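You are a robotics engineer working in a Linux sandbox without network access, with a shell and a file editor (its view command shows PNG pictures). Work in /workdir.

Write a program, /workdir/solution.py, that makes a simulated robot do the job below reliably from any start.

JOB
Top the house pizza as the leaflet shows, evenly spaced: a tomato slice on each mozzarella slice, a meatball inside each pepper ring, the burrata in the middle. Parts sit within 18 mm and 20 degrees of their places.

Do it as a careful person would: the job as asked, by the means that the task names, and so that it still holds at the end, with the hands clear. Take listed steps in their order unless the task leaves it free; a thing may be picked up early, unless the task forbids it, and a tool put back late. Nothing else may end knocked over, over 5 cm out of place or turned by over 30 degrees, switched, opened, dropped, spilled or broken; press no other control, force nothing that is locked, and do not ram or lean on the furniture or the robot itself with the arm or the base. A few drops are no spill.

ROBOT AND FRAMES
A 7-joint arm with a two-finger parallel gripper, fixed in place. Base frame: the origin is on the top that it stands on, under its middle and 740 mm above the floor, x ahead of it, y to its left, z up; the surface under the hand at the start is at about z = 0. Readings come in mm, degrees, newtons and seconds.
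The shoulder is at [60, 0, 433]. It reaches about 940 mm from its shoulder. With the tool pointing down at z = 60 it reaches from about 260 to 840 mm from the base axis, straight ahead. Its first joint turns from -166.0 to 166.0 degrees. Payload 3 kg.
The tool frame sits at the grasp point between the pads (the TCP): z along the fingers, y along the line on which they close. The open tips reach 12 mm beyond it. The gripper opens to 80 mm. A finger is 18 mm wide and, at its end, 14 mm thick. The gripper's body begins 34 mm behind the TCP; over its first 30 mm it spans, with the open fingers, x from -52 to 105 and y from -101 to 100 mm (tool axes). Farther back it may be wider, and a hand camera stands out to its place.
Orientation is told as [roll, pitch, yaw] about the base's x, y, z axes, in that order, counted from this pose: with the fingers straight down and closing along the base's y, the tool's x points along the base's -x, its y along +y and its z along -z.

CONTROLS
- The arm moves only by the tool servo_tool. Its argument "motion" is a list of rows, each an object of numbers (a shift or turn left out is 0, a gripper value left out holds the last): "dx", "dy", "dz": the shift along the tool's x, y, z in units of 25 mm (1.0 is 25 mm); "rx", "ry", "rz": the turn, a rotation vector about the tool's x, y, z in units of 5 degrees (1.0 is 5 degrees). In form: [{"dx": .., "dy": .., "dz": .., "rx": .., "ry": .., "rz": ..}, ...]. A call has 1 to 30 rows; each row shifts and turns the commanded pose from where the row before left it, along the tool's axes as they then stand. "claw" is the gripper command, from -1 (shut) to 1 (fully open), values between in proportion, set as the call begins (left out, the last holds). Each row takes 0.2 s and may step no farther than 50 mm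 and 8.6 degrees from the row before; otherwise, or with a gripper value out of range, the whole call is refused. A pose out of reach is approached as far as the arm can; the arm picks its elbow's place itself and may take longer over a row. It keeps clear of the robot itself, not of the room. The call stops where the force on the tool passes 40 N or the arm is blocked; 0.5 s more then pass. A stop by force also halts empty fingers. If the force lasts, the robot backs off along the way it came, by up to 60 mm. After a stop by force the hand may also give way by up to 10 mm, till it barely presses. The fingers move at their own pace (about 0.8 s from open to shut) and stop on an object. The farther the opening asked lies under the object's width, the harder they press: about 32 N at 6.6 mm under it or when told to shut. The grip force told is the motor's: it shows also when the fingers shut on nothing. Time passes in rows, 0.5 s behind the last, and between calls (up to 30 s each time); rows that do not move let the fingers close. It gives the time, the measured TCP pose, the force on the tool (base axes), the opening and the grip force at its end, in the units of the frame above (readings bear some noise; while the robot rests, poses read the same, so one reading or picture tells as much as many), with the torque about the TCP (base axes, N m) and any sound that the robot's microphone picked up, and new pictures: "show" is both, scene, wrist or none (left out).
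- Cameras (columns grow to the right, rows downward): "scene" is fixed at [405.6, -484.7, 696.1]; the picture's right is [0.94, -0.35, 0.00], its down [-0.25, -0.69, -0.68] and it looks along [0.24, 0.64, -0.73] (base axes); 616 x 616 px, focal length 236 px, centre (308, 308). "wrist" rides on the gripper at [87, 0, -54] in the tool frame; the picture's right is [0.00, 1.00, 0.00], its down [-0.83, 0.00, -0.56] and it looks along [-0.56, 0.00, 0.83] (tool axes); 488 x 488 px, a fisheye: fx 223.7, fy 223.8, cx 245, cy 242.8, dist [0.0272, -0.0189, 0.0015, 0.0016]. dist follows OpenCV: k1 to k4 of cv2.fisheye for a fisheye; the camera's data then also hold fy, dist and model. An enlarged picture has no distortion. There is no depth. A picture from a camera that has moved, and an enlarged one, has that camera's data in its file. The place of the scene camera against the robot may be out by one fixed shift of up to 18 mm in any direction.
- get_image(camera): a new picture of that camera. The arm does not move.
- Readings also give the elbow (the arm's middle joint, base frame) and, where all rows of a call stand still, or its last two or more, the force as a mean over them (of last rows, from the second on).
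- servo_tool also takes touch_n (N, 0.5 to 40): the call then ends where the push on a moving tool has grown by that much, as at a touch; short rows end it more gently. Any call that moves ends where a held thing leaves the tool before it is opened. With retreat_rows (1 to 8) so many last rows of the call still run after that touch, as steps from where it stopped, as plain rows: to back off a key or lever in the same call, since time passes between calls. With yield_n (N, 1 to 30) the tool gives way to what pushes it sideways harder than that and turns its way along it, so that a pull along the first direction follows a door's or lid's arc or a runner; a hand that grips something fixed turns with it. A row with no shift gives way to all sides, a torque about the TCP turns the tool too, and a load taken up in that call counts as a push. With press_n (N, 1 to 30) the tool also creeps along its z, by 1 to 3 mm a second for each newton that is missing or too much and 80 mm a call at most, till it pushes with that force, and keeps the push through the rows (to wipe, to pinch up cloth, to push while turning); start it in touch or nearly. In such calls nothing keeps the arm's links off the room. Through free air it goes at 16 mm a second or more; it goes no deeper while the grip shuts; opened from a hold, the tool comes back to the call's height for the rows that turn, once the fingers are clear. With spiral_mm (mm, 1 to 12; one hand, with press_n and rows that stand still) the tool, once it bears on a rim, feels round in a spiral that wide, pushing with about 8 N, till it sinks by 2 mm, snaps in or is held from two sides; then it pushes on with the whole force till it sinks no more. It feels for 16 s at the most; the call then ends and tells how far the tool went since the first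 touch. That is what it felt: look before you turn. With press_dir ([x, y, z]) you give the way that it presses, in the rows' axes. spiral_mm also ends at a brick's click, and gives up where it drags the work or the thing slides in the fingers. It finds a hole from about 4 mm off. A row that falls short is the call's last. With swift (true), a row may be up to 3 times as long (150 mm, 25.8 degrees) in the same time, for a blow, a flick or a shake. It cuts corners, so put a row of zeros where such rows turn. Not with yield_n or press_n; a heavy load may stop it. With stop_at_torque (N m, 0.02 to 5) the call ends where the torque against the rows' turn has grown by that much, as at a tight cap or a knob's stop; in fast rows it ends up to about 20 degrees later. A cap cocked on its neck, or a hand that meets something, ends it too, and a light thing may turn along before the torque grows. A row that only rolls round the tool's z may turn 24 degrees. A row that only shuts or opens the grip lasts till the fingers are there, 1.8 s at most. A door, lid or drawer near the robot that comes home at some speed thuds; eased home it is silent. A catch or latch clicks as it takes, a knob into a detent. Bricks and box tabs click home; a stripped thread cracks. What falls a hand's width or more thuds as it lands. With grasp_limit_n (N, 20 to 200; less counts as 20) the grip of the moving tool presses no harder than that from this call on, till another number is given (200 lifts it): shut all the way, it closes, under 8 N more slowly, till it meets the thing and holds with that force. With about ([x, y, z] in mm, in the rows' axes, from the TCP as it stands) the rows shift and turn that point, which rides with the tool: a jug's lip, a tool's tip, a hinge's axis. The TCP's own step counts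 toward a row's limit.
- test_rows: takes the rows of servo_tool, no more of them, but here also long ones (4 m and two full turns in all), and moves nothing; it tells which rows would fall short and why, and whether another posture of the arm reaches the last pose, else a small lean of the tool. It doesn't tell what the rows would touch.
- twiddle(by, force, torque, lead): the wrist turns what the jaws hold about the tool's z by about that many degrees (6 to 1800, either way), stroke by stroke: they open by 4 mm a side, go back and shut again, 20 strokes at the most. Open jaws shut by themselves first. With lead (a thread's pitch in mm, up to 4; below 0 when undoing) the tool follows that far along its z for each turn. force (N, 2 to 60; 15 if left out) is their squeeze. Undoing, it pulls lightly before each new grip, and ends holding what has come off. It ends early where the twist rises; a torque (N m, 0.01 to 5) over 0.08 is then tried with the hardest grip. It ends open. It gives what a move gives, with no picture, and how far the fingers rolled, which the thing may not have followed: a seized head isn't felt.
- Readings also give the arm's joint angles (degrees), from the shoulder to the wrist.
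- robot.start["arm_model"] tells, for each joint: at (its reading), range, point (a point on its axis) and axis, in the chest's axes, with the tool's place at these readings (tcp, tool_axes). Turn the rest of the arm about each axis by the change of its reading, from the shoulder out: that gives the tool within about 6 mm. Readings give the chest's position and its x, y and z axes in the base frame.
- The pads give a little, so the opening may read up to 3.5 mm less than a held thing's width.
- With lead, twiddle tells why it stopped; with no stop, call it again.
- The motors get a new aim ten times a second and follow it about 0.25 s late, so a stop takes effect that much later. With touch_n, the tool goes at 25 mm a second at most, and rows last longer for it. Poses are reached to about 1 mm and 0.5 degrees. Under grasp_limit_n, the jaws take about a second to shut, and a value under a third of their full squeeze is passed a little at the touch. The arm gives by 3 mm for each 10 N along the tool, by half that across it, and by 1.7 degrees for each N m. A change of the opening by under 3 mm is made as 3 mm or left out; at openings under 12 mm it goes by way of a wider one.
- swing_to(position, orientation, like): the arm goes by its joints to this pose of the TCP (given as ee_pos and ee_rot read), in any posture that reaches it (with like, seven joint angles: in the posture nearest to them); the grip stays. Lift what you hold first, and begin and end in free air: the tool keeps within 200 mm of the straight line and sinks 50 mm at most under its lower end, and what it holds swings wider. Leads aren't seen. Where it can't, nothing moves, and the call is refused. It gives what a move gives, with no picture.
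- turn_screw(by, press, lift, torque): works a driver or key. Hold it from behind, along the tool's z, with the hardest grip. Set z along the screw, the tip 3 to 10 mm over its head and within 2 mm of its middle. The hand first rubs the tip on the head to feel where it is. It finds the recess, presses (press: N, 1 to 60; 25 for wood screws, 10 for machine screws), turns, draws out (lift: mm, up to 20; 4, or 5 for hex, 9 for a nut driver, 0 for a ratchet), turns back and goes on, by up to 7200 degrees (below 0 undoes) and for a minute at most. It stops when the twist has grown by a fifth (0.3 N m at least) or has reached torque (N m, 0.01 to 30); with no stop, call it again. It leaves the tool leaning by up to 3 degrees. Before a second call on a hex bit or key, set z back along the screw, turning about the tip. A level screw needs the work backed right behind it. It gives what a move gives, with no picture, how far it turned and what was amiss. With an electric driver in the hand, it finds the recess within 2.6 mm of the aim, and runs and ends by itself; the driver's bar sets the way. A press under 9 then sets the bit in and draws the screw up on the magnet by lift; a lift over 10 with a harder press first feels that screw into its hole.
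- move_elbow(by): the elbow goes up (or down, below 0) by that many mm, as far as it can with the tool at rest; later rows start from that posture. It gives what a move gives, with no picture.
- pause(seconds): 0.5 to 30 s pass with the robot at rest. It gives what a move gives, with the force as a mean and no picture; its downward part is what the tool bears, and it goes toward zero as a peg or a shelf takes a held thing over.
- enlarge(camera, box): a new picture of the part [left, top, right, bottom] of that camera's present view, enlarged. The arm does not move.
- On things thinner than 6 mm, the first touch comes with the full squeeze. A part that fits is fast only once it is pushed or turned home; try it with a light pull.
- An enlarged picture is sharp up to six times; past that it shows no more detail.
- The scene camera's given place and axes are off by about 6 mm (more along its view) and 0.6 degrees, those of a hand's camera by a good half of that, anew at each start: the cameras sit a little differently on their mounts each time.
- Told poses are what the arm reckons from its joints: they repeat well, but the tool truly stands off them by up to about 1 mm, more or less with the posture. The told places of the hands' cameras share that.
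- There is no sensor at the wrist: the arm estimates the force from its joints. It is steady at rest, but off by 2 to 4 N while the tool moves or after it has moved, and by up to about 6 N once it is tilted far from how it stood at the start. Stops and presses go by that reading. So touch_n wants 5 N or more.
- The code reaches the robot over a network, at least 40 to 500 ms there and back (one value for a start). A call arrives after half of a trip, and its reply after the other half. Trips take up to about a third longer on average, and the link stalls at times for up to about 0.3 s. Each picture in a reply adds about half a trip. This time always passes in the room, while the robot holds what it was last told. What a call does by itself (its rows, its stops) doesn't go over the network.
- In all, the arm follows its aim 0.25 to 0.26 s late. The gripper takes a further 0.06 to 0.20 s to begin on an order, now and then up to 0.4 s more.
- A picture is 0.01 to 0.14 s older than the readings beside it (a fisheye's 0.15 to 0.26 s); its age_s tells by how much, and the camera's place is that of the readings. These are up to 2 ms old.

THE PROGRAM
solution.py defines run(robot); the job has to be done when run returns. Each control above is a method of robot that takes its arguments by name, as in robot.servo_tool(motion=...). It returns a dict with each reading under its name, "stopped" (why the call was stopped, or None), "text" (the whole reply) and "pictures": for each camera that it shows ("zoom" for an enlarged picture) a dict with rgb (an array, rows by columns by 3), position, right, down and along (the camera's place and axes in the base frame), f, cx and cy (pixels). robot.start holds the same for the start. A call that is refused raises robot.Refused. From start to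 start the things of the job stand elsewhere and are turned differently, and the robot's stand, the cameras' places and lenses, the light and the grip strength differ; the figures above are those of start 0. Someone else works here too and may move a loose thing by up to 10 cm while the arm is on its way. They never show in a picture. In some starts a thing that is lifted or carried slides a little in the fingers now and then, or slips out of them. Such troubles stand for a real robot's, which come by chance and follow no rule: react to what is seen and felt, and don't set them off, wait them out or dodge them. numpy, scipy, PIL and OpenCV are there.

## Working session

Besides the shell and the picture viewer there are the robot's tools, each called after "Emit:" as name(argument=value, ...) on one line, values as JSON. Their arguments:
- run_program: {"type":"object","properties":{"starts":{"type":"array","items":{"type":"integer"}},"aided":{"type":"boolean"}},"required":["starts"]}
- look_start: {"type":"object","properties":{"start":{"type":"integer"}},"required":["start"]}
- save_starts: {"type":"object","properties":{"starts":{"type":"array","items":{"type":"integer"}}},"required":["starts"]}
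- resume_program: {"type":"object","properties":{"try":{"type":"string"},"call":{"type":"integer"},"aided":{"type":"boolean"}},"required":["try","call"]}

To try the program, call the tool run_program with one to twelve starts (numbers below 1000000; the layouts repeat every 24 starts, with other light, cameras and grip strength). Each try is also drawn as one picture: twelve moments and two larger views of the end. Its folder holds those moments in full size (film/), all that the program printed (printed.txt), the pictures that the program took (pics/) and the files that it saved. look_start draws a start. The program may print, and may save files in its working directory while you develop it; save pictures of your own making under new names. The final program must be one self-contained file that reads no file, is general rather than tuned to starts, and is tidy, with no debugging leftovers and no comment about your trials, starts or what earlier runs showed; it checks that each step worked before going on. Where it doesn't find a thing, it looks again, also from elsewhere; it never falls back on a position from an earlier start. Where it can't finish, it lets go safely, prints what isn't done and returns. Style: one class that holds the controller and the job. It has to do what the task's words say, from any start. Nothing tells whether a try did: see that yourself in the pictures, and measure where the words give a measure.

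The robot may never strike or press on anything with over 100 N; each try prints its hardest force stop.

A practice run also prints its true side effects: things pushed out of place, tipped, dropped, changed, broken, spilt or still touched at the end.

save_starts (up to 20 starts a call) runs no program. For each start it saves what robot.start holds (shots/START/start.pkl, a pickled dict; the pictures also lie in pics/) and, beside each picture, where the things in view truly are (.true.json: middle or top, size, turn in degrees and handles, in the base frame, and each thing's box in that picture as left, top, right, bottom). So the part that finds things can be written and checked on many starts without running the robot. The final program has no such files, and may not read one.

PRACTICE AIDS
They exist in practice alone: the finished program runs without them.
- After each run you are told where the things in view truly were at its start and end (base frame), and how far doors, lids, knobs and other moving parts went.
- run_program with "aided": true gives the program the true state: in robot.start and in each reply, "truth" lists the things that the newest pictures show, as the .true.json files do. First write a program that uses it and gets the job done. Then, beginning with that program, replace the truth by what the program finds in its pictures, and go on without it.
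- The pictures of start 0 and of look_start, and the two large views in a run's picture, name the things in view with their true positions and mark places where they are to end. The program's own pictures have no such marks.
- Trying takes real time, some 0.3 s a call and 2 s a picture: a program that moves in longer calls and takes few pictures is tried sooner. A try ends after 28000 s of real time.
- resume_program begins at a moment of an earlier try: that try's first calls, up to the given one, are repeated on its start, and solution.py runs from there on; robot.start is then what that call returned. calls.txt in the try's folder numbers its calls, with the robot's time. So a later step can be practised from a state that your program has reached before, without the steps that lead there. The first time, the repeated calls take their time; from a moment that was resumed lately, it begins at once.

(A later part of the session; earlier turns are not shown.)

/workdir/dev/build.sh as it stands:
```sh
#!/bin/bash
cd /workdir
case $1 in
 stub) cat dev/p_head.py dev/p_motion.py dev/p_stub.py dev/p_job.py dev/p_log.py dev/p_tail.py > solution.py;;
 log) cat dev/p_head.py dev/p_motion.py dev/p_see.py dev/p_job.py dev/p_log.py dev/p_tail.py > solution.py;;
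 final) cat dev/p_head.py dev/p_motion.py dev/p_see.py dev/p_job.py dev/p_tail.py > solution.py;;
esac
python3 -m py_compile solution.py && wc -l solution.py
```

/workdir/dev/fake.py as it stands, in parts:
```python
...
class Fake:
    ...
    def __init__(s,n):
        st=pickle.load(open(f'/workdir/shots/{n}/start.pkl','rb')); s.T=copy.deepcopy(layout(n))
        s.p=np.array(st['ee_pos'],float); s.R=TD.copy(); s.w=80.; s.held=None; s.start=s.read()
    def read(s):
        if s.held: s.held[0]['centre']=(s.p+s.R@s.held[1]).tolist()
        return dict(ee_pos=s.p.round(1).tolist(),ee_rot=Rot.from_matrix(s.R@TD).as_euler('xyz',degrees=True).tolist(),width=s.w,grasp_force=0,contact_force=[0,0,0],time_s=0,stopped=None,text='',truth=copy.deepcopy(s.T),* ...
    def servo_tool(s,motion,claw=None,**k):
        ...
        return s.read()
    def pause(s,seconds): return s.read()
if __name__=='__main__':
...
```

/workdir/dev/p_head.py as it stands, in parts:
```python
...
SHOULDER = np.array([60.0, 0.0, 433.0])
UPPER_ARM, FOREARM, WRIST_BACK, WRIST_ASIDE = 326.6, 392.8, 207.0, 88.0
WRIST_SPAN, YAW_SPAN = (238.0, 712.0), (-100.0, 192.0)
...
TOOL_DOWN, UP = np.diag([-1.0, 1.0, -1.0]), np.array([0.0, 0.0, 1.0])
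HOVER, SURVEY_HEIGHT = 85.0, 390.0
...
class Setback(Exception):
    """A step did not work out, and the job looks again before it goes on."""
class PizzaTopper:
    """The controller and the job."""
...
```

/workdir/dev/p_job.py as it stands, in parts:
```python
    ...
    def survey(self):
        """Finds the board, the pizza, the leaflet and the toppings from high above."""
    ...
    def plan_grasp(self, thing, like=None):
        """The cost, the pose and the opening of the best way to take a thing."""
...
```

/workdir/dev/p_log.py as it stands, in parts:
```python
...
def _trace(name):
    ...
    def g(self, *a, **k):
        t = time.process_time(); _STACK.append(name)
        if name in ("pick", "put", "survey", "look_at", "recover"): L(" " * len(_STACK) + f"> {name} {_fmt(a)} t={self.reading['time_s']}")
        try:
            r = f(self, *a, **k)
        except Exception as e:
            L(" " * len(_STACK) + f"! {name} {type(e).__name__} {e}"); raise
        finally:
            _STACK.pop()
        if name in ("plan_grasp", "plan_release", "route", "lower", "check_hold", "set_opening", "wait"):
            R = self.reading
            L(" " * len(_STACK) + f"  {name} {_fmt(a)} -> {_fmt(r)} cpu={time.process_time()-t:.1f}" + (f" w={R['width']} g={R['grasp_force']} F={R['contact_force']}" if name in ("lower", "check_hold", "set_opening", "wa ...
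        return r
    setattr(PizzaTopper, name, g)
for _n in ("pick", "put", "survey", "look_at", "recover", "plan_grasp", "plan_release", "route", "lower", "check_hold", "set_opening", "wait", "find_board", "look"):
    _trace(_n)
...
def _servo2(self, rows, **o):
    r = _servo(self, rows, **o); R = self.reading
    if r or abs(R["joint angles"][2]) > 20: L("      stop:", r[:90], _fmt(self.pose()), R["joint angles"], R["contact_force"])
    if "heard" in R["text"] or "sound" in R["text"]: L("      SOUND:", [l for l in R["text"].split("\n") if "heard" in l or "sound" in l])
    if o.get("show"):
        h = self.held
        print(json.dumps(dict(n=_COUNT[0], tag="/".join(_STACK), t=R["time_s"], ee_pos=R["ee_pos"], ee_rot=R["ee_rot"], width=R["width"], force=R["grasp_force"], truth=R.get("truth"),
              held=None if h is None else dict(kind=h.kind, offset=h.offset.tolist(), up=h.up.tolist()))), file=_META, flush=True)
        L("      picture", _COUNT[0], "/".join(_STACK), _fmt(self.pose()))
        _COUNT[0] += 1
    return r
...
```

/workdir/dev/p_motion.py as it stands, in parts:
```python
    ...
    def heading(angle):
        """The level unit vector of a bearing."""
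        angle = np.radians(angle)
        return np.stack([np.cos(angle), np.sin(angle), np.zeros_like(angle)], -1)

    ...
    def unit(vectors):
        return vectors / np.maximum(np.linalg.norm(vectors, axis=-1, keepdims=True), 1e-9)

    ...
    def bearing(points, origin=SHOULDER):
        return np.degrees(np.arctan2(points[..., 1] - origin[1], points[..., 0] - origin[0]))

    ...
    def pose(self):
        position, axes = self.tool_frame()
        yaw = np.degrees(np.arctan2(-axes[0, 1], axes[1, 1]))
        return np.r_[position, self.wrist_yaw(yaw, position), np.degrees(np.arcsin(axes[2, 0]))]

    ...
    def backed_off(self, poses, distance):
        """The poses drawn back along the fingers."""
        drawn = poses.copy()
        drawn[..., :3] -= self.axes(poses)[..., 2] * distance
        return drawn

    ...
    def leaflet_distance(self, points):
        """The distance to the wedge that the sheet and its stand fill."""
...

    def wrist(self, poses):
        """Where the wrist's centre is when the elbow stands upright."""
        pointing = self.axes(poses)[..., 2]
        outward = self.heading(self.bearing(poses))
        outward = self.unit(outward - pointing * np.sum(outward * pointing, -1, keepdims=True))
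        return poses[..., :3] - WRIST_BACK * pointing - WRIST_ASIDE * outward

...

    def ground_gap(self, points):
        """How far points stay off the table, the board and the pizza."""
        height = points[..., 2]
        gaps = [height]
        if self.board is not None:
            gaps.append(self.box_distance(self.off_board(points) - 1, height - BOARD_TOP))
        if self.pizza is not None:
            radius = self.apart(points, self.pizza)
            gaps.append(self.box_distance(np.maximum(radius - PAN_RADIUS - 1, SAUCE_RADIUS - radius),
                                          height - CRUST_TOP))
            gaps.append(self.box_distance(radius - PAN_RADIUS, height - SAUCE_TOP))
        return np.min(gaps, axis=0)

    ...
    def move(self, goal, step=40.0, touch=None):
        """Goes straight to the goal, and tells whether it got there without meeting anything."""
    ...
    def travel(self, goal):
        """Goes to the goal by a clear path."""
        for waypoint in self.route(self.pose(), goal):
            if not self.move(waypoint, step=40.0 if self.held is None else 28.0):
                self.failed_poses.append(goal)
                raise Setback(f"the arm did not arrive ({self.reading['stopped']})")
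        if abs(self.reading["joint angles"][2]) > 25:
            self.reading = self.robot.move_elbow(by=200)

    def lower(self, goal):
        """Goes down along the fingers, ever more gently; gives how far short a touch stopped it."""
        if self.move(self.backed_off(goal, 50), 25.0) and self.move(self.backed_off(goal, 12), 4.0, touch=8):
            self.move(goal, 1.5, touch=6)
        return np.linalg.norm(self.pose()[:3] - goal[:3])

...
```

```bash
cd /workdir; python3 - <<'E'
import re
p=open('dev/p_motion.py').read()
a=p.index('    def wrist(self, poses):'); b=p.index('    def ground_gap')
p=p[:a]+'''    def forearm_gap(self, wrist, elbow, left):
        """How far the forearm, which bulges to its left at the wrist, stays off the leaflet."""
        core = np.linspace(wrist, elbow, 6)
        bulge = core[:3] + WRIST_BULGE * left
        return np.minimum(self.leaflet_distance(core).min(0) - 65, self.leaflet_distance(bulge).min(0) - 55)

    def arm_gap(self, poses):
        """How far the poses lie within the arm's range, with the forearm off the leaflet.

        The elbow may swivel either way during travel; among the toppings it is set beforehand.
        """
        pointing = self.axes(poses)[..., 2]
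        left = self.unit(np.cross(self.heading(self.bearing(poses)), pointing))
        outward = np.cross(pointing, left)
        cos, sin, _ = self.heading(np.array([0.0, -28.0, 28.0])).T[..., None, None]
        wrist = poses[:, :3] - WRIST_BACK * pointing - WRIST_ASIDE * (cos * outward + sin * left)
        span = np.linalg.norm(wrist[0] - SHOULDER, axis=-1, keepdims=True)
        line = (wrist[0] - SHOULDER) / span
        along = (UPPER_ARM ** 2 - FOREARM ** 2 + span ** 2) / (2 * span)
        aside = np.sqrt(np.maximum(UPPER_ARM ** 2 - along ** 2, 0))
        elbow = SHOULDER + along * line + aside * (cos * self.unit(UP - line * line[:, 2:]) - sin * left)
        gaps = self.forearm_gap(wrist, elbow, cos * left - sin * outward)
        yaw = poses[:, 3] - self.bearing(poses)
        margin = np.min([span[:, 0] - WRIST_SPAN[0], WRIST_SPAN[1] - span[:, 0],
                         yaw - YAW_SPAN[0], YAW_SPAN[1] - yaw], axis=0)
        return np.minimum(3 * margin, np.where(poses[:, 2] < HOVER, gaps.max(0), gaps.min(0)))

    def arm_links(self, joints):
        """The point and the axis of each joint, and the tool's position and axes, at these angles."""
        model = self.robot.start["arm_model"]
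        turn, shift, links = np.eye(3), np.array(self.robot.start["chest position"], float), []
        for angle, rest, point, axis in zip(joints, model["at"], np.array(model["point"]), np.array(model["axis"])):
            links.append((turn @ point + shift, turn @ axis))
            step = Rotation.from_rotvec(self.unit(axis) * (angle - rest), degrees=True).as_matrix()
            turn, shift = turn @ step, shift + turn @ (point - step @ point)
        return links, turn @ model["tcp"] + shift, turn @ np.transpose(model["tool_axes"])

    def posture(self, pose, swivel):
        """The joint angles for a pose with the third joint at this angle, and the forearm's room there."""
        def misfit(joints):
            _, position, axes = self.arm_links(joints)
            return np.r_[position - pose[:3], 200 * (axes - self.axes(pose)).ravel(), joints[2] - swivel]

        low, high = np.transpose(self.robot.start["arm_model"]["range"])
        fit = optimize.least_squares(misfit, np.clip(self.reading["joint angles"], low, high),
                                     bounds=(low - 0.1, high + 0.1), max_nfev=30)
        links, _, _ = self.arm_links(fit.x)
        return fit.x, self.forearm_gap(links[5][0], links[3][0], links[5][1]) if fit.cost < 5 else -np.inf

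'''+p[b:]
p=p.replace('''        if abs(self.reading["joint angles"][2]) > 25:
            self.reading = self.robot.move_elbow(by=200)
''','''
    def set_elbow(self, goal):
        """Swivels the elbow, with the tool in place, if the forearm would meet the leaflet at the goal."""
        now = self.reading["joint angles"][2]
        if self.leaflet_distance(goal[:3]) > 300:
            return
        rooms = {swivel: self.posture(goal, swivel)[1] for swivel in (now, 0, 20, -20, 40, -40)}
        swivel = max(rooms, key=lambda angle: min(rooms[angle], 20) - 0.1 * abs(angle - now))
        if swivel != now and rooms[swivel] > rooms[now] + 4:
            joints, _ = self.posture(self.pose(), swivel)
            self.reading = self.robot.swing_to(position=self.reading["ee_pos"], orientation=self.reading["ee_rot"],
                                               like=joints.tolist())
        if rooms[swivel] < -5:
            self.failed_poses.append(goal)
            raise Setback("the forearm has no room beside the leaflet")
''')
p=p.replace('''        if self.move(self.backed_off(goal, 50), 25.0) and self.move(self.backed_off(goal, 12), 4.0, touch=8):
            self.move(goal, 1.5, touch=6)
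''','''        self.set_elbow(goal)
        if self.move(self.backed_off(goal, 50), 25.0) and self.move(self.backed_off(goal, 12), 4.0, touch=8):
            self.move(goal, 1.5, touch=7)
''')
open('dev/p_motion.py','w').write(p)
h=open('dev/p_head.py').read()
h=h.replace("UPPER_ARM, FOREARM, WRIST_BACK, WRIST_ASIDE = 326.6, 392.8, 207.0, 88.0","UPPER_ARM, FOREARM, WRIST_BACK, WRIST_ASIDE, WRIST_BULGE = 326.6, 392.8, 207.0, 88.0, 82.0")
open('dev/p_head.py','w').write(h)
l=open('dev/p_log.py').read()
l=l.replace('''if r or abs(R["joint angles"][2]) > 20:''','''if r and "in row 1: the held" not in r or abs(R["joint angles"][2]) > 45:''')
l=l.replace('''"route", "lower", "check_hold", "set_opening", "wait"):
            R''','''"route", "lower", "check_hold", "set_opening", "wait", "set_elbow"):
            R''').replace('''"find_board", "look"):''','''"find_board", "look", "set_elbow"):''').replace('''else ""))
        return r''','''else "") + (f" j={R['joint angles']} room={self.posture(a[0], R['joint angles'][2])[1]:.0f}" if name == "set_elbow" else ""))
        return r''')
open('dev/p_log.py','w').write(l)
f=open('dev/fake.py').read()
f=f.replace("s.start=s.read()","s.start=s.read(); s.start.update({k:st[k] for k in ('arm_model','chest position')})").replace("**{'joint angles':[0]*7})","**{'joint angles':s.j()})").replace("    def pause","    def j(s):\n        b=np.degrees(np.arctan2(s.p[1],s.p[0]-60)); y=np.degrees(np.arctan2(-s.R[0,1],s.R[1,1]))\n        return [b,40,getattr(s,'j3',0),100,0,30,-((y-b-46+180)%360-180+46)]\n    def swing_to(s,position,orientation,like): print('  swing',s.p.round(),round(like[2])); return s.read()\n    def pause")
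open('dev/fake.py','w').write(f)
E
dev/build.sh stub; python3 dev/fake.py 1 4 6 13 14 15 17 20 2>&1 | uniq -c | paste -sd' ' | cut -c1-2500; grep -E "=====|set_elbow" /tmp/fake/log.txt | awk '/=====/{printf "\n%s: ",$2} /set_elbow/{r=$NF; sub(/room=/,"",r); if (r+0<25) printf "%s%s%s%s%s %s  ",$2,$3,$4,$5,$6,r}' | cut -c1-420
```

```text
821 solution.py
      1 == 1       1 The pizza is topped.       1   time 10       1 == 4       1   swing [121. 765. 111.] 40       1 Setback: the forearm has no room beside the leaflet.       1   swing [237. 408. 127.] -40       1 The pizza is topped.       1   time 10       1 == 6       1   swing [174. 706. 120.] 20       1 The pizza is topped.       1   time 9       1 == 13       1 The pizza is topped.       1   time 11       1 == 14       1   swing [457. 170. 127.] 40       1 The pizza is topped.       1   time 9       1 == 15       1   swing [120. 770. 119.] 20       1 Setback: the forearm has no room beside the leaflet.       1 The pizza is topped.       1   time 11       1 == 17       1   swing [148. 762. 120.] 40       1 The pizza is topped.       1   time 10       1 == 20       1 The pizza is topped.       1   time 6

1: 
4: ([120.6,765.0,26.0,82.5,0.0]) -16  set_elbowSetbacktheforearmhas leaflet  ([266.6,435.2,52.3,222.0,28.0]) 1  
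6: ([174.0,706.0,35.0,90.0,0.0]) 17  
13: ([128.0,710.0,26.5,105.0,0.0]) 24  
14: ([493.2,186.2,52.1,204.0,28.0]) -inf  
15: ([126.9,779.8,35.0,232.5,8.0]) 8  set_elbowSetbacktheforearmhas leaflet  
17: ([148.0,762.0,35.0,112.5,0.0]) 5  
20: 
```

```bash
cd /workdir; cat > dev/t3.py <<'E'
import sys,os; sys.path.insert(0,'/workdir/dev'); from fake import *
bots={n:Fake(n) for n in (4,15,20)}; os.chdir('/tmp/fake'); import solution as S
for n,b in bots.items():
    c=S.PizzaTopper(b); c.survey(); t=[t for t in c.things if t.kind=='burrata'][0]
    cost,g,o=c.plan_grasp(t); print(n,t.centre,cost,g,c.arm_gap(g[None]))
    for g in (g,np.r_[g[:3],187.5,8],np.r_[g[:3],0,15]):
      c.travel(c.backed_off(g,85)) if c.arm_gap(g[None])[0]>-20 else None
      for sw in (-20,0,20,40,60):
        j,r=c.posture(g,sw); l,p,a=c.arm_links(j); print('  ',sw,j.round(),round(r),l[5][0].round(),l[5][1].round(2),(p-g[:3]).round(1))
E
python3 dev/t3.py | head -34
```

```text
4 [121.  768.   21.5] 13.607314227762378 [120.60842142 765.02566542  26.          82.5          0.        ] [11.2559594]
   -20 [ 95.  83. -20.  46.  25.  54.  -5.] -25 [102. 679. 233.] [-0.98  0.22 -0.  ] [-0. -0.  0.]
   0 [85. 81.  0. 47. -0. 52.  3.] -16 [114. 677. 233.] [-1.    0.08 -0.  ] [ 0.  0. -0.]
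   20 [ 76.  83.  20.  46. -25.  54.  11.] -6 [126. 677. 233.] [-1.   -0.06 -0.  ] [ 0.  0. -0.]
   40 [ 68.  88.  40.  45. -48.  59.  17.] 3 [135. 678. 233.] [-0.99 -0.16 -0.  ] [-0.  0. -0.]
   60 [ 62.  95.  60.  43. -71.  66.  20.] 8 [140. 679. 233.] [-0.98 -0.22 -0.  ] [ 0. -0.  0.]
   -20 [  97.   81.  -20.   50.   15.   50. -103.] -49 [ 83. 674. 228.] [-0.99  0.1  -0.14] [ 0. -0.  0.]
   0 [ 87.  79.   0.  50. -10.  49. -94.] -37 [ 97. 673. 230.] [-0.99 -0.06 -0.14] [-0. -0.  0.]
   20 [ 77.  81.  20.  49. -35.  53. -86.] -24 [109. 675. 232.] [-0.97 -0.2  -0.14] [ 0.  0. -0.]
   40 [ 68.  87.  40.  47. -58.  59. -81.] -16 [117. 677. 233.] [-0.95 -0.29 -0.14] [ 0. -0. -0.]
   60 [ 62.  94.  60.  46. -80.  67. -78.] -11 [121. 678. 233.] [-0.94 -0.32 -0.14] [ 0.  0. -0.]
   -20 [ 90.  87. -20.  37.  40.  63.  68.] 28 [142. 684. 235.] [-0.9   0.37  0.24] [-0. -0.  0.]
   0 [82. 85.  0. 39. 17. 59. 73.] 31 [149. 681. 233.] [-0.92  0.29  0.25] [ 0.  0. -0.]
   20 [74. 86. 20. 40. -6. 58. 80.] 36 [159. 679. 230.] [-0.95  0.18  0.25] [ 0.  0. -0.]
   40 [ 67.  91.  40.  38. -30.  61.  86.] 42 [168. 677. 228.] [-0.96  0.07  0.26] [ 0.  0. -0.]
   60 [ 63.  97.  60.  36. -53.  66.  90.] 46 [174. 677. 226.] [-0.97  0.    0.26] [-0. -0.  0.]
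15 [127.  780.   33.5] 10.348025564263825 [126.87291518 779.83437983  34.9854021  232.5          8.        ] [32.05965803]
   -20 [  97.   80.  -20.   52.   21.   44. -153.] -5 [ 94. 671. 229.] [-0.98  0.18 -0.06] [-0. -0.  0.]
   0 [  86.   78.    0.   53.   -6.   43. -142.] 8 [110. 670. 230.] [-1.    0.   -0.09] [ 0.  0. -0.]
   20 [  75.   80.   20.   51.  -33.   46. -133.] 21 [124. 671. 232.] [-0.98 -0.16 -0.1 ] [ 0. -0.  0.]
   40 [  66.   86.   40.   49.  -57.   53. -127.] 31 [133. 673. 233.] [-0.96 -0.26 -0.11] [ 0.  0. -0.]
   60 [  60.   94.   60.   48.  -79.   61. -124.] 35 [137. 674. 233.] [-0.94 -0.31 -0.12] [ 0.  0. -0.]
   -20 [  95.   87.  -20.   38.   14.   56. -102.] -7 [ 91. 688. 237.] [-0.99  0.08 -0.14] [-0. -0.  0.]
   0 [ 87.  85.  -0.  38.  -9.  56. -96.] 2 [101. 688. 239.] [-0.99 -0.03 -0.14] [-0. -0.  0.]
   20 [ 79.  87.  20.  36. -33.  59. -90.] 11 [110. 689. 240.] [-0.98 -0.13 -0.14] [-0. -0.  0.]
   40 [ 73.  91.  40.  34. -55.  64. -87.] 16 [115. 690. 241.] [-0.97 -0.19 -0.14] [ 0. -0.  0.]
   60 [ 69.  97.  60.  32. -76.  69. -85.] 19 [117. 690. 241.] [-0.97 -0.21 -0.14] [ 0.  0. -0.]Traceback (most recent call last):
  File "/workdir/dev/t3.py", line 9, in <module>
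    j,r=c.posture(g,sw); l,p,a=c.arm_links(j); print('  ',sw,j.round(),round(r),l[5][0].round(),l[5][1].round(2),(p-g[:3]).round(1))
                                                                       ~~~~~^^^
OverflowError: cannot convert float infinity to integer
```

```bash
cd /workdir; python3 - <<'E'
p=open('dev/p_motion.py').read()
a=p.index('    def forearm_gap(self'); b=p.index('    def ground_gap')
p=p[:a]+'''    def arm_gap(self, poses):
        """How far the poses lie within the arm's range, with the forearm off the leaflet.

        The forearm bulges to its left at the wrist, and the elbow may swivel a little either way.
        """
        pointing = self.axes(poses)[..., 2]
        left = self.unit(np.cross(self.heading(self.bearing(poses)), pointing))
        outward = np.cross(pointing, left)
        cos, sin, _ = self.heading(np.array([0.0, -15.0, 15.0])).T[..., None, None]
        wrist = poses[:, :3] - WRIST_BACK * pointing - WRIST_ASIDE * (cos * outward + sin * left)
        span = np.linalg.norm(wrist[0] - SHOULDER, axis=-1, keepdims=True)
        line = (wrist[0] - SHOULDER) / span
        along = (UPPER_ARM ** 2 - FOREARM ** 2 + span ** 2) / (2 * span)
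        aside = np.sqrt(np.maximum(UPPER_ARM ** 2 - along ** 2, 0))
        elbow = SHOULDER + along * line + aside * (cos * self.unit(UP - line * line[:, 2:]) - sin * left)
        forearm = np.linspace(wrist, elbow, 6)
        bulge = forearm[:3] + WRIST_BULGE * (cos * left - sin * outward)
        yaw = poses[:, 3] - self.bearing(poses)
        margin = np.min([span[:, 0] - WRIST_SPAN[0], WRIST_SPAN[1] - span[:, 0],
                         yaw - YAW_SPAN[0], YAW_SPAN[1] - yaw], axis=0)
        return np.min([3 * margin, self.leaflet_distance(forearm).min((0, 1)) - 65,
                       self.leaflet_distance(bulge).min((0, 1)) - 52], axis=0)

'''+p[b:]
a=p.index('\n    def set_elbow'); b=p.index('\n    def lower(')
p=p[:a]+'''        if abs(self.reading["joint angles"][2]) > 25:
            self.reading = self.robot.move_elbow(by=200)
'''+p[b:]
p=p.replace("        self.set_elbow(goal)\n","")
open('dev/p_motion.py','w').write(p)
l=open('dev/p_log.py').read()
l=l.replace(', "set_elbow"','').replace(''' + (f" j={R['joint angles']} room={self.posture(a[0], R['joint angles'][2])[1]:.0f}" if name == "set_elbow" else "")''',''' + (f" j={np.round(R['joint angles']).astype(int).tolist()}" if name == "lower" else "")''')
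open('dev/p_log.py','w').write(l)
E
dev/build.sh stub; python3 dev/fake.py 1 2 3 4 6 7 12 13 14 15 17 23 2>&1 | uniq -c | paste -sd' ' | tr -s ' ' | cut -c1-2500; grep -E "=====|lower" /tmp/fake/log.txt | awk '/=====/{printf "\n%s: ",$2;n=0} /lower/{n++; if (n<3) printf "%s%s%s%s%s  ",$2,$3,$4,$5,$6}' | cut -c1-420
```

```text
781 solution.py
 1 == 1 1 The pizza is topped. 1 time 8 1 == 2 1 The pizza is topped. 1 time 8 1 == 3 1 The pizza is topped. 1 time 7 1 == 4 1 The pizza is topped. 1 time 7 1 == 6 1 The pizza is topped. 1 time 7 1 == 7 1 The pizza is topped. 1 time 7 1 == 12 1 The pizza is topped. 1 time 8 1 == 13 1 The pizza is topped. 1 time 7 1 == 14 1 The pizza is topped. 1 time 7 1 == 15 1 The pizza is topped. 1 time 8 1 == 17 1 The pizza is topped. 1 time 7 1 == 23 1 The pizza is topped. 1 time 7

1: ([145.0,730.0,35.0,112.5,0.0])  ([255.0,450.0,46.5,114.0,0.0])  
2: ([548.8,607.9,35.0,195.0,8.0])  ([427.8,279.0,46.5,192.0,8.0])  
3: ([581.2,512.9,35.0,-30.0,8.0])  ([498.2,208.9,46.5,-30.0,8.0])  
4: ([121.2,768.0,23.0,-7.5,8.0])  ([305.2,500.0,46.5,-6.0,8.0])  
6: ([176.6,704.5,35.0,150.0,0.0])  ([307.6,398.5,46.5,150.0,0.0])  
7: ([113.0,761.0,35.0,112.5,0.0])  ([255.0,450.0,46.5,114.0,0.0])  
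12: ([119.0,707.0,35.0,97.5,0.0])  ([255.0,400.0,46.5,96.0,0.0])  
13: ([147.2,789.9,35.0,255.0,8.0])  ([254.0,497.0,46.5,252.0,8.0])  
14: ([473.3,-127.3,28.7,-45.0,15.0])  ([562.0,216.0,46.5,-48.0,-1.7])  
15: ([127.0,779.8,35.0,262.5,8.0])  ([255.0,499.8,46.5,258.0,8.0])  
17: ([148.2,762.0,35.0,0.0,8.0])  ([305.2,450.0,46.5,0.0,8.0])  
23: ([537.0,569.0,35.0,82.5,0.0])  ([428.0,279.0,46.5,84.0,0.0])  
```

Emit:
run_program(starts=[5,8,9,10,14,22], aided=true)

```text
start 5: the program ran to its end; ended at 123 s after 108 calls; force stops 0; side effects: none; picture: runs/016_start5/film.png
truly, at the start (base frame, mm): mozzarella slice middle [405.0, 306.0, 18.0], turned -24.0 degrees; mozzarella slice middle [317.0, 305.0, 18.0], turned 170.0 degrees; mozzarella slice middle [229.0, 306.0, 18.0], turned 129.0 degrees; vine tomato slice middle [523.0, 373.0, 5.0], turned 158.0 degrees; vine tomato slice middle [317.0, 219.0, 17.0], turned 17.0 degrees; vine tomato slice middle [229.0, 218.0, 17.0], turned -129.0 degrees; yellow pepper ring middle [405.0, 697.0, 19.0], turned -133.0 degrees; yellow pepper ring middle [317.0, 696.0, 19.0], turned -50.0 degrees; yellow pepper ring middle [229.0, 698.0, 19.0], turned 87.0 degrees; beef meatball middle [501.0, 592.0, 14.0], turned -162.0 degrees; beef meatball middle [337.0, 778.0, 26.0], turned -13.0 degrees; beef meatball middle [225.0, 757.0, 26.0], turned 177.0 degrees; burrata middle [121.0, 782.0, 22.0], turned -134.0 degrees; house pizza leaflet middle [16.0, 496.0, 133.0], turned 89.0 degrees; pizza flour bin lid middle [-350.0, 443.0, -74.0], turned to -0.0 degrees (shut 0.0, open 105.0)
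truly, at the end (base frame, mm): mozzarella slice middle [405.0, 306.0, 18.0], turned -24.0 degrees; mozzarella slice middle [317.0, 305.0, 18.0], turned 170.0 degrees; mozzarella slice middle [229.0, 306.0, 18.0], turned 129.0 degrees; vine tomato slice middle [523.0, 373.0, 5.0], turned 158.0 degrees; vine tomato slice middle [317.0, 219.0, 17.0], turned 17.0 degrees; vine tomato slice middle [229.0, 218.0, 17.0], turned -129.0 degrees; yellow pepper ring middle [405.0, 697.0, 19.0], turned -133.0 degrees; yellow pepper ring middle [317.0, 696.0, 19.0], turned -50.0 degrees; yellow pepper ring middle [229.0, 698.0, 19.0], turned 87.0 degrees; beef meatball middle [501.0, 592.0, 14.0], turned -162.0 degrees; beef meatball middle [337.0, 778.0, 26.0], turned -13.0 degrees; beef meatball middle [225.0, 757.0, 26.0], turned 177.0 degrees; burrata middle [121.0, 782.0, 22.0], turned -134.0 degrees; house pizza leaflet middle [16.0, 496.0, 133.0], turned 89.0 degrees; sauced pizza middle [305.0, 500.0, 21.0], turned 90.0 degrees; topping board middle [300.0, 500.0, 6.0], turned 90.0 degrees
truly, parts that move: pizza flour bin lid turns from 0 (shut) to 105 (open) degrees: -0 at the start, -0 to -0 on the way, -0 at the end
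Setback: there is no room to take the burrata.
Setback: there is no room to take the burrata.
Setback: there is no room to take the burrata.
Setback: there is no room to take the burrata.
Setback: there is no room to take the burrata.
Setback: there is no room to take the burrata.
Setback: there is no room to take the burrata.
Setback: there is no room to take the burrata.
Setback: there is no room to take the burrata.
Setback: there is no room to take the burrata.
Setback: there is no room to take the burrata.
Setback: there is no room to take the burrata.
Setback: there is no room to take the burrata.
Setback: there is no room to take the burrata.
Setback: there is no room to take the burrata.
Setback: there is no room to take the burrata.
Setback: there is no room to take the burrata.
Setback: there is no room to take the burrata.
Setback: there is no room to take the burrata.
Setback: there is no room to take the burrata.
Setback: there is no room to take the burrata.
Setback: there is no room to take the burrata.
Setback: there is no room to take the burrata.
Setback: there is no room to take the burrata.
Setback: there is no room to take the burrata.
Setback: there is no room to take the burrata.
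Setback: there is no room to take the burrata.
Setback: there is no room to take the burrata.
Setback: there is no room to take the burrata.
Setback: there is no room to take the burrata.
Setback: there is no room to take the burrata.
Not done: burrata, mozzarella, ring, tomato, meatball

start 8: the program ran to its end; ended at 512 s after 347 calls; force stops 0; side effects: none; picture: runs/016_start8/film.png
truly, at the start (base frame, mm): mozzarella slice middle [405.0, 206.0, 18.0], turned -24.0 degrees; mozzarella slice middle [317.0, 205.0, 18.0], turned 170.0 degrees; mozzarella slice middle [229.0, 206.0, 18.0], turned 129.0 degrees; vine tomato slice middle [520.0, 283.0, 5.0], turned 150.0 degrees; vine tomato slice middle [317.0, 119.0, 17.0], turned 17.0 degrees; vine tomato slice middle [240.0, 110.0, 17.0], turned 31.0 degrees; yellow pepper ring middle [428.0, 592.0, 19.0], turned 9.0 degrees; yellow pepper ring middle [350.0, 581.0, 19.0], turned -89.0 degrees; yellow pepper ring middle [193.0, 608.0, 19.0], turned -20.0 degrees; beef meatball middle [495.0, 656.0, 14.0], turned 85.0 degrees; beef meatball middle [337.0, 678.0, 26.0], turned -13.0 degrees; beef meatball middle [201.0, 687.0, 26.0], turned -149.0 degrees; burrata middle [121.0, 707.0, 25.0], turned -17.0 degrees; house pizza leaflet middle [8.0, 481.0, 133.0], turned 89.0 degrees
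truly, at the end (base frame, mm): mozzarella slice middle [238.0, 426.0, 29.0], turned -84.0 degrees; mozzarella slice middle [361.0, 445.0, 29.0], turned 162.0 degrees; mozzarella slice middle [315.0, 329.0, 29.0], turned 155.0 degrees; vine tomato slice middle [237.0, 426.0, 40.0], turned -168.0 degrees; vine tomato slice middle [362.0, 445.0, 40.0], turned 1.0 degrees; vine tomato slice middle [316.0, 330.0, 40.0], turned 47.0 degrees; yellow pepper ring middle [249.0, 356.0, 30.0], turned 135.0 degrees; yellow pepper ring middle [295.0, 471.0, 30.0], turned -54.0 degrees; yellow pepper ring middle [373.0, 373.0, 30.0], turned 15.0 degrees; beef meatball middle [374.0, 374.0, 37.0], turned 87.0 degrees; beef meatball middle [248.0, 356.0, 37.0], turned -20.0 degrees; beef meatball middle [294.0, 471.0, 37.0], turned -146.0 degrees; burrata middle [307.0, 397.0, 45.0], turned -12.0 degrees; sauced pizza middle [305.0, 400.0, 21.0], turned 90.0 degrees; topping board middle [300.0, 400.0, 6.0], turned 90.0 degrees; house pizza leaflet middle [8.0, 481.0, 133.0], turned 89.0 degrees
The pizza is topped.

start 9: the program ran to its end; ended at 557 s after 345 calls; force stops 0; side effects: none; picture: runs/016_start9/film.png
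truly, at the start (base frame, mm): mozzarella slice middle [629.0, 353.0, 18.0], turned 111.0 degrees; mozzarella slice middle [692.0, 291.0, 18.0], turned -55.0 degrees; mozzarella slice middle [753.0, 228.0, 18.0], turned -96.0 degrees; vine tomato slice middle [689.0, 413.0, 17.0], turned 94.0 degrees; vine tomato slice middle [752.0, 352.0, 17.0], turned 152.0 degrees; vine tomato slice middle [793.0, 298.0, 17.0], turned -122.0 degrees; yellow pepper ring middle [309.0, 97.0, 19.0], turned -75.0 degrees; yellow pepper ring middle [415.0, 15.0, 19.0], turned 85.0 degrees; yellow pepper ring middle [494.0, -64.0, 19.0], turned 77.0 degrees; beef meatball middle [397.0, 228.0, 14.0], turned 54.0 degrees; beef meatball middle [343.0, -29.0, 26.0], turned 122.0 degrees; beef meatball middle [438.0, -128.0, 26.0], turned 179.0 degrees; burrata middle [472.0, -205.0, 25.0], turned -153.0 degrees; house pizza leaflet middle [782.0, -43.0, 133.0], turned -137.0 degrees
truly, at the end (base frame, mm): mozzarella slice middle [621.0, 102.0, 29.0], turned 172.0 degrees; mozzarella slice middle [496.0, 117.0, 29.0], turned -65.0 degrees; mozzarella slice middle [572.0, 216.0, 29.0], turned -84.0 degrees; vine tomato slice middle [496.0, 117.0, 40.0], turned 57.0 degrees; vine tomato slice middle [621.0, 103.0, 40.0], turned 155.0 degrees; vine tomato slice middle [573.0, 216.0, 40.0], turned -171.0 degrees; yellow pepper ring middle [553.0, 74.0, 30.0], turned -36.0 degrees; yellow pepper ring middle [504.0, 189.0, 30.0], turned 20.0 degrees; yellow pepper ring middle [628.0, 173.0, 30.0], turned 79.0 degrees; beef meatball middle [504.0, 189.0, 37.0], turned 56.0 degrees; beef meatball middle [553.0, 75.0, 37.0], turned 130.0 degrees; beef meatball middle [627.0, 173.0,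 37.0], turned -177.0 degrees; burrata middle [562.0, 146.0, 45.0], turned -151.0 degrees; sauced pizza middle [562.0, 145.0, 21.0], turned -135.0 degrees; topping board middle [566.0, 141.0, 6.0], turned -135.0 degrees; house pizza leaflet middle [782.0, -43.0, 133.0], turned -137.0 degrees
The pizza is topped.

start 10: the program ran to its end; ended at 597 s after 364 calls; force stops 0; side effects: none; picture: runs/016_start10/film.png
truly, at the start (base frame, mm): mozzarella slice middle [419.0, 129.0, 18.0], turned 118.0 degrees; mozzarella slice middle [317.0, 155.0, 18.0], turned 170.0 degrees; mozzarella slice middle [229.0, 156.0, 18.0], turned 129.0 degrees; vine tomato slice middle [502.0, 180.0, 5.0], turned 27.0 degrees; vine tomato slice middle [398.0, 44.0, 17.0], turned 109.0 degrees; vine tomato slice middle [229.0, 68.0, 17.0], turned -129.0 degrees; yellow pepper ring middle [405.0, 547.0, 19.0], turned -133.0 degrees; yellow pepper ring middle [317.0, 546.0, 19.0], turned -50.0 degrees; yellow pepper ring middle [229.0, 548.0, 19.0], turned 87.0 degrees; beef meatball middle [476.0, 533.0, 14.0], turned -116.0 degrees; beef meatball middle [337.0, 628.0, 26.0], turned -13.0 degrees; beef meatball middle [109.0, 645.0, 15.0], turned -101.0 degrees; burrata middle [195.0, 630.0, 34.0], turned 90.0 degrees
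truly, at the end (base frame, mm): mozzarella slice middle [288.0, 280.0, 29.0], turned 119.0 degrees; mozzarella slice middle [254.0, 399.0, 29.0], turned -137.0 degrees; mozzarella slice middle [374.0, 370.0, 29.0], turned 127.0 degrees; vine tomato slice middle [374.0, 370.0, 40.0], turned -8.0 degrees; vine tomato slice middle [254.0, 400.0, 40.0], turned 84.0 degrees; vine tomato slice middle [289.0, 280.0, 40.0], turned -144.0 degrees; yellow pepper ring middle [357.0, 300.0, 30.0], turned -84.0 degrees; yellow pepper ring middle [322.0, 420.0, 30.0], turned -68.0 degrees; yellow pepper ring middle [236.0, 331.0, 30.0], turned 0.0 degrees; beef meatball middle [357.0, 300.0, 37.0], turned -120.0 degrees; beef meatball middle [236.0, 331.0, 37.0], turned -38.0 degrees; beef meatball middle [323.0, 420.0, 38.0], turned -102.0 degrees; burrata middle [305.0, 350.0, 45.0], turned 93.0 degrees; sauced pizza middle [305.0, 350.0, 21.0], turned 90.0 degrees; topping board middle [300.0, 350.0, 6.0], turned 90.0 degrees; house pizza leaflet middle [-13.0, 554.0, 133.0], turned 94.0 degrees
Setback: the tomato is not in the hand.
The pizza is topped.

start 14: the program ran to its end; ended at 432 s after 295 calls; force stops 0; side effects: none; picture: runs/016_start14/film.png
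truly, at the start (base frame, mm): mozzarella slice middle [670.0, 492.0, 18.0], turned -33.0 degrees; mozzarella slice middle [692.0, 362.0, 18.0], turned -55.0 degrees; mozzarella slice middle [753.0, 299.0, 18.0], turned -96.0 degrees; vine tomato slice middle [460.0, 499.0, 5.0], turned 107.0 degrees; vine tomato slice middle [719.0, 439.0, 17.0], turned 141.0 degrees; vine tomato slice middle [815.0, 361.0, 17.0], turned 6.0 degrees; yellow pepper ring middle [352.0, 147.0, 19.0], turned 2.0 degrees; yellow pepper ring middle [415.0, 85.0, 19.0], turned 85.0 degrees; yellow pepper ring middle [476.0, 22.0, 19.0], turned -138.0 degrees; beef meatball middle [313.0, 216.0, 14.0], turned -123.0 degrees; beef meatball middle [343.0, 42.0, 26.0], turned 122.0 degrees; beef meatball middle [405.0, -11.0, 26.0], turned -112.0 degrees; burrata middle [473.0, -127.0, 26.0], turned -59.0 degrees; sauced pizza middle [562.0, 216.0, 21.0], turned -135.0 degrees; house pizza leaflet middle [792.0, 30.0, 133.0], turned -134.0 degrees; topping board middle [566.0, 212.0, 6.0], turned -135.0 degrees
truly, at the end (base frame, mm): mozzarella slice middle [621.0, 173.0, 29.0], turned -44.0 degrees; mozzarella slice middle [496.0, 187.0, 29.0], turned -67.0 degrees; mozzarella slice middle [571.0, 288.0, 29.0], turned -88.0 degrees; vine tomato slice middle [460.0, 499.0, 5.0], turned 107.0 degrees; vine tomato slice middle [719.0, 439.0, 17.0], turned 141.0 degrees; vine tomato slice middle [495.0, 188.0, 40.0], turned 7.0 degrees; yellow pepper ring middle [554.0, 145.0, 30.0], turned 26.0 degrees; yellow pepper ring middle [629.0, 245.0, 30.0], turned 60.0 degrees; yellow pepper ring middle [505.0, 259.0, 30.0], turned -24.0 degrees; beef meatball middle [313.0, 216.0, 14.0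], turned -123.0 degrees; beef meatball middle [343.0, 42.0, 26.0], turned 122.0 degrees; beef meatball middle [405.0, -11.0, 26.0], turned -112.0 degrees; burrata middle [559.0, 219.0, 45.0], turned -55.0 degrees; sauced pizza middle [562.0, 216.0, 21.0], turned -135.0 degrees; topping board middle [566.0, 212.0, 6.0], turned -135.0 degrees; house pizza leaflet middle [792.0, 30.0, 133.0], turned -134.0 degrees
Setback: the ring is not in the hand.
Setback: the arm did not arrive (None).
Setback: the arm did not arrive (None).
Setback: the arm did not arrive (None).
Setback: the arm did not arrive (None).
Setback: the arm did not arrive (None).
Setback: the arm did not arrive (None).
Setback: the arm did not arrive (None).
Setback: the arm did not arrive (None).
Setback: the arm did not arrive (None).
Setback: the arm did not arrive (None).
Setback: the arm did not arrive (None).
Setback: the arm did not arrive (None).
Setback: the arm did not arrive (None).
Setback: the arm did not arrive (None).
Setback: the arm did not arrive (None).
Setback: the arm did not arrive (None).
Setback: the arm did not arrive (None).
Setback: the arm did not arrive (None).
Setback: the arm did not arrive (None).
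Setback: the arm did not arrive (None).
Setback: the arm did not arrive (None).
Setback: the arm did not arrive (None).
Setback: the arm did not arrive (None).
Setback: the arm did not arrive (None).
Setback: the arm did not arrive (None).
Setback: the arm did not arrive (None).
Setback: the arm did not arrive (None).
Setback: the arm did not arrive (None).
Setback: the arm did not arrive (None).
Setback: the arm did not arrive (None).
Not done: tomato, meatball

start 22: the program ran to its end; ended at 186 s after 112 calls; force stops 0; side effects: hp cheese3 is still touched; picture: runs/016_start22/film.png
truly, at the start (base frame, mm): mozzarella slice middle [580.0, -159.0, 6.0], turned -136.0 degrees; mozzarella slice middle [440.0, -9.0, 18.0], turned 125.0 degrees; mozzarella slice middle [378.0, 54.0, 18.0], turned 84.0 degrees; vine tomato slice middle [677.0, -60.0, 5.0], turned 112.0 degrees; vine tomato slice middle [379.0, -69.0, 17.0], turned -28.0 degrees; vine tomato slice middle [301.0, -37.0, 17.0], turned -179.0 degrees; yellow pepper ring middle [795.0, 212.0, 19.0], turned -134.0 degrees; yellow pepper ring middle [716.0, 268.0, 19.0], turned -94.0 degrees; yellow pepper ring middle [638.0, 378.0, 19.0], turned 3.0 degrees; beef meatball middle [880.0, 178.0, 14.0], turned -73.0 degrees; beef meatball middle [788.0, 312.0, 26.0], turned -58.0 degrees; beef meatball middle [761.0, 383.0, 26.0], turned 64.0 degrees; burrata middle [716.0, 435.0, 34.0], turned 49.0 degrees; house pizza leaflet middle [374.0, 356.0, 133.0], turned 44.0 degrees
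truly, at the end (base frame, mm): mozzarella slice middle [580.0, -159.0, 6.0], turned -136.0 degrees; mozzarella slice middle [440.0, -9.0, 18.0], turned 125.0 degrees; mozzarella slice middle [540.0, 69.0, 111.0], turned 94.0 degrees; vine tomato slice middle [677.0, -60.0, 5.0], turned 112.0 degrees; vine tomato slice middle [379.0, -69.0, 17.0], turned -28.0 degrees; vine tomato slice middle [301.0, -37.0, 17.0], turned -179.0 degrees; yellow pepper ring middle [795.0, 212.0, 19.0], turned -134.0 degrees; yellow pepper ring middle [716.0, 268.0, 19.0], turned -94.0 degrees; yellow pepper ring middle [638.0, 378.0, 19.0], turned 3.0 degrees; beef meatball middle [880.0, 178.0, 14.0], turned -73.0 degrees; beef meatball middle [788.0, 312.0, 26.0], turned -58.0 degrees; beef meatball middle [761.0, 383.0, 26.0], turned 64.0 degrees; burrata middle [569.0, 138.0, 45.0], turned 50.0 degrees; sauced pizza middle [569.0, 138.0, 21.0], turned 45.0 degrees; topping board middle [566.0, 142.0, 6.0], turned 45.0 degrees; house pizza leaflet middle [374.0, 356.0, 133.0], turned 44.0 degrees
Setback: the arm did not arrive (None).
Setback: the arm did not arrive (None).
Setback: the arm did not arrive (None).
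Setback: the arm did not arrive (None).
Setback: the arm did not arrive (None).
Setback: the arm did not arrive (None).
Setback: the arm did not arrive (None).
Setback: the arm did not arrive (None).
Setback: the arm did not arrive (None).
Setback: the arm did not arrive (None).
Setback: the arm did not arrive (None).
Setback: the arm did not arrive (None).
Setback: the arm did not arrive (None).
Setback: the arm did not arrive (None).
Setback: the arm did not arrive (None).
Setback: the arm did not arrive (None).
Setback: the arm did not arrive (None).
Setback: the arm did not arrive (None).
Setback: the arm did not arrive (None).
Setback: the arm did not arrive (None).
Setback: the arm did not arrive (None).
Setback: the arm did not arrive (None).
Setback: the arm did not arrive (None).
Setback: the arm did not arrive (None).
Setback: the arm did not arrive (None).
Setback: the arm did not arrive (None).
Setback: the arm did not arrive (None).
Setback: the arm did not arrive (None).
Setback: the arm did not arrive (None).
Setback: the arm did not arrive (None).
Setback: the arm did not arrive (None).
Not done: mozzarella, ring, tomato, meatball
```

```bash
cd /workdir; for s in 14 22; do echo == $s; n=$(grep -n "did not arrive" runs/016_start$s/log.txt | head -1 | cut -d: -f1); sed -n "$((n-9)),$((n+9))p" runs/016_start$s/log.txt | cut -c1-210; done; grep -c . runs/016_start22/calls.txt; tail -3 runs/016_start22/calls.txt | cut -c1-300; grep -h "lower" runs/016_start*/log.txt | awk '{print $8}' | sort -n | tail -8 | paste -sd' '; grep -h -E "SOUND|force on" runs/016_start*/log.txt | cut -c1-200 | head
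```

```text
== 14
  > look_at ([495.4, 187.3, 40.4]) t=370.2
    route ([467.3, 175.1, 105.2, 203.9, 28.1], [413.6, 157.5, 176.4, 200.0, 0.0]) -> ([413.6, 157.5, 176.4, 200.0, 0.0]) cpu=0.0
      picture 50 put/look_at/look [414.1, 157.8, 176.6, 199.8, 0.1]
  plan_grasp (<tomato [460.0, 499.0, 5.0]>) -> (0.0, [460.0, 499.0, 13.8, 82.5, 0.0], 58.0) cpu=0.0
  plan_grasp (<tomato [719.0, 439.0, 17.0]>) -> (10.8, [719.0, 439.0, 26.9, 202.5, 8.0], 58.0) cpu=0.0
 > pick (<tomato [719.0, 439.0, 17.0]>) t=374.5
   plan_grasp (<tomato [719.0, 439.0, 17.0]>) -> (10.8, [719.0, 439.0, 26.9, 202.5, 8.0], 58.0) cpu=0.0
  > look_at ([719.0, 439.0, 17.0], 28.0) t=374.5
    route ([414.1, 157.8, 176.6, 199.8, 0.1], [637.2, 409.2, 133.0, 200.0, 0.0]) -> ([637.2, 409.2, 133.0, 200.0, 0.0]) cpu=0.0
  ! look_at Setback the arm did not arrive (None)
 ! pick Setback the arm did not arrive (None)
 > recover () t=375.8
      picture 51 recover/look [443.3, 192.1, 169.2, 199.8, 0.6]
  plan_grasp (<tomato [460.0, 499.0, 5.0]>) -> (0.0, [460.0, 499.0, 13.8, 82.5, 0.0], 58.0) cpu=0.0
  plan_grasp (<tomato [719.0, 439.0, 17.0]>) -> (10.8, [719.0, 439.0, 26.9, 202.5, 8.0], 58.0) cpu=0.0
 > pick (<tomato [460.0, 499.0, 5.0]>) t=376.6
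   plan_grasp (<tomato [460.0, 499.0, 5.0]>) -> (0.0, [460.0, 499.0, 13.8, 82.5, 0.0], 58.0) cpu=0.0
  > look_at ([460.0, 499.0, 5.0], 28.0) t=376.6
    route ([443.3, 192.1, 169.2, 199.8, 0.6], [475.1, 584.7, 121.0, 80.0, 0.0]) -> ([475.1, 584.7, 121.0, 80.0, 0.0]) cpu=0.0
== 22
   route ([378.0, 53.6, 111.5, 37.5, 0.3], [378.0, 54.0, 111.0, 37.5, 0.0]) -> ([378.0, 54.0, 111.0, 37.5, 0.0]) cpu=0.0
   lower ([378.0, 54.0, 26.0, 37.5, 0.0]) -> 0.8 cpu=0.0 w=67.6 g=0.1 F=[-0.6, 0.0, -0.3] j=[26, 41, -2, 140, 115, 2, -128]
   set_opening (49.5) -> None cpu=0.0 w=50.1 g=1.1 F=[-0.6, -0.2, -0.2]
   wait (2.0) -> None cpu=0.0 w=50.1 g=1.3 F=[-0.6, -0.1, 0.0]
      picture 13 pick/check_hold [377.9, 54.7, 110.8, 37.5, 0.3]
   check_hold () -> None cpu=0.0 w=50.1 g=1.1 F=[-1.2, 0.3, -2.3]
 > put () t=104.7
   plan_release ((< [522.0, 192.6, 0.0]>, < [545.2, 70.0, 0.0]>, < [639.7, 151.4, 0.0]>)) -> [544.9, 69.6, 37.1, 48.0, -0.1] cpu=0.0
   route ([377.9, 54.7, 110.8, 37.5, 0.3], [544.8, 69.5, 122.1, 48.0, -0.1]) -> ([544.8, 69.5, 122.1, 48.0, -0.1]) cpu=0.0
 ! put Setback the arm did not arrive (None)
 > recover () t=107.2
      picture 14 recover/look [524.6, 67.4, 120.2, 46.9, -0.7]
 > put () t=108.4
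   plan_release ((< [522.0, 192.6, 0.0]>, < [545.2, 70.0, 0.0]>, < [639.7, 151.4, 0.0]>)) -> [544.9, 69.6, 37.1, 48.0, -0.1] cpu=0.0
   route ([524.6, 67.4, 120.2, 46.9, -0.7], [544.8, 69.5, 122.1, 48.0, -0.1]) -> ([544.8, 69.5, 122.1, 48.0, -0.1]) cpu=0.0
 ! put Setback the arm did not arrive (None)
 > recover () t=109.8
      picture 15 recover/look [527.2, 67.6, 119.9, 46.9, -0.7]
 > put () t=111.0
112
110 183.1 s servo_tool
111 184.2 s servo_tool
112 185.7 s servo_tool
1.3 1.4 1.4 1.4 1.5 1.5 1.7 1.8
      stop: stopped in row 9: the force on the tool changed by as much as was asked; the commanded pos [561.6, 145.2, 47.5, -42.0, -0.5] [13.7, 42.1, 1.5, 125.8, -7.6, 12.2, 64.2] [0.0, 0.9, 2.0]
```

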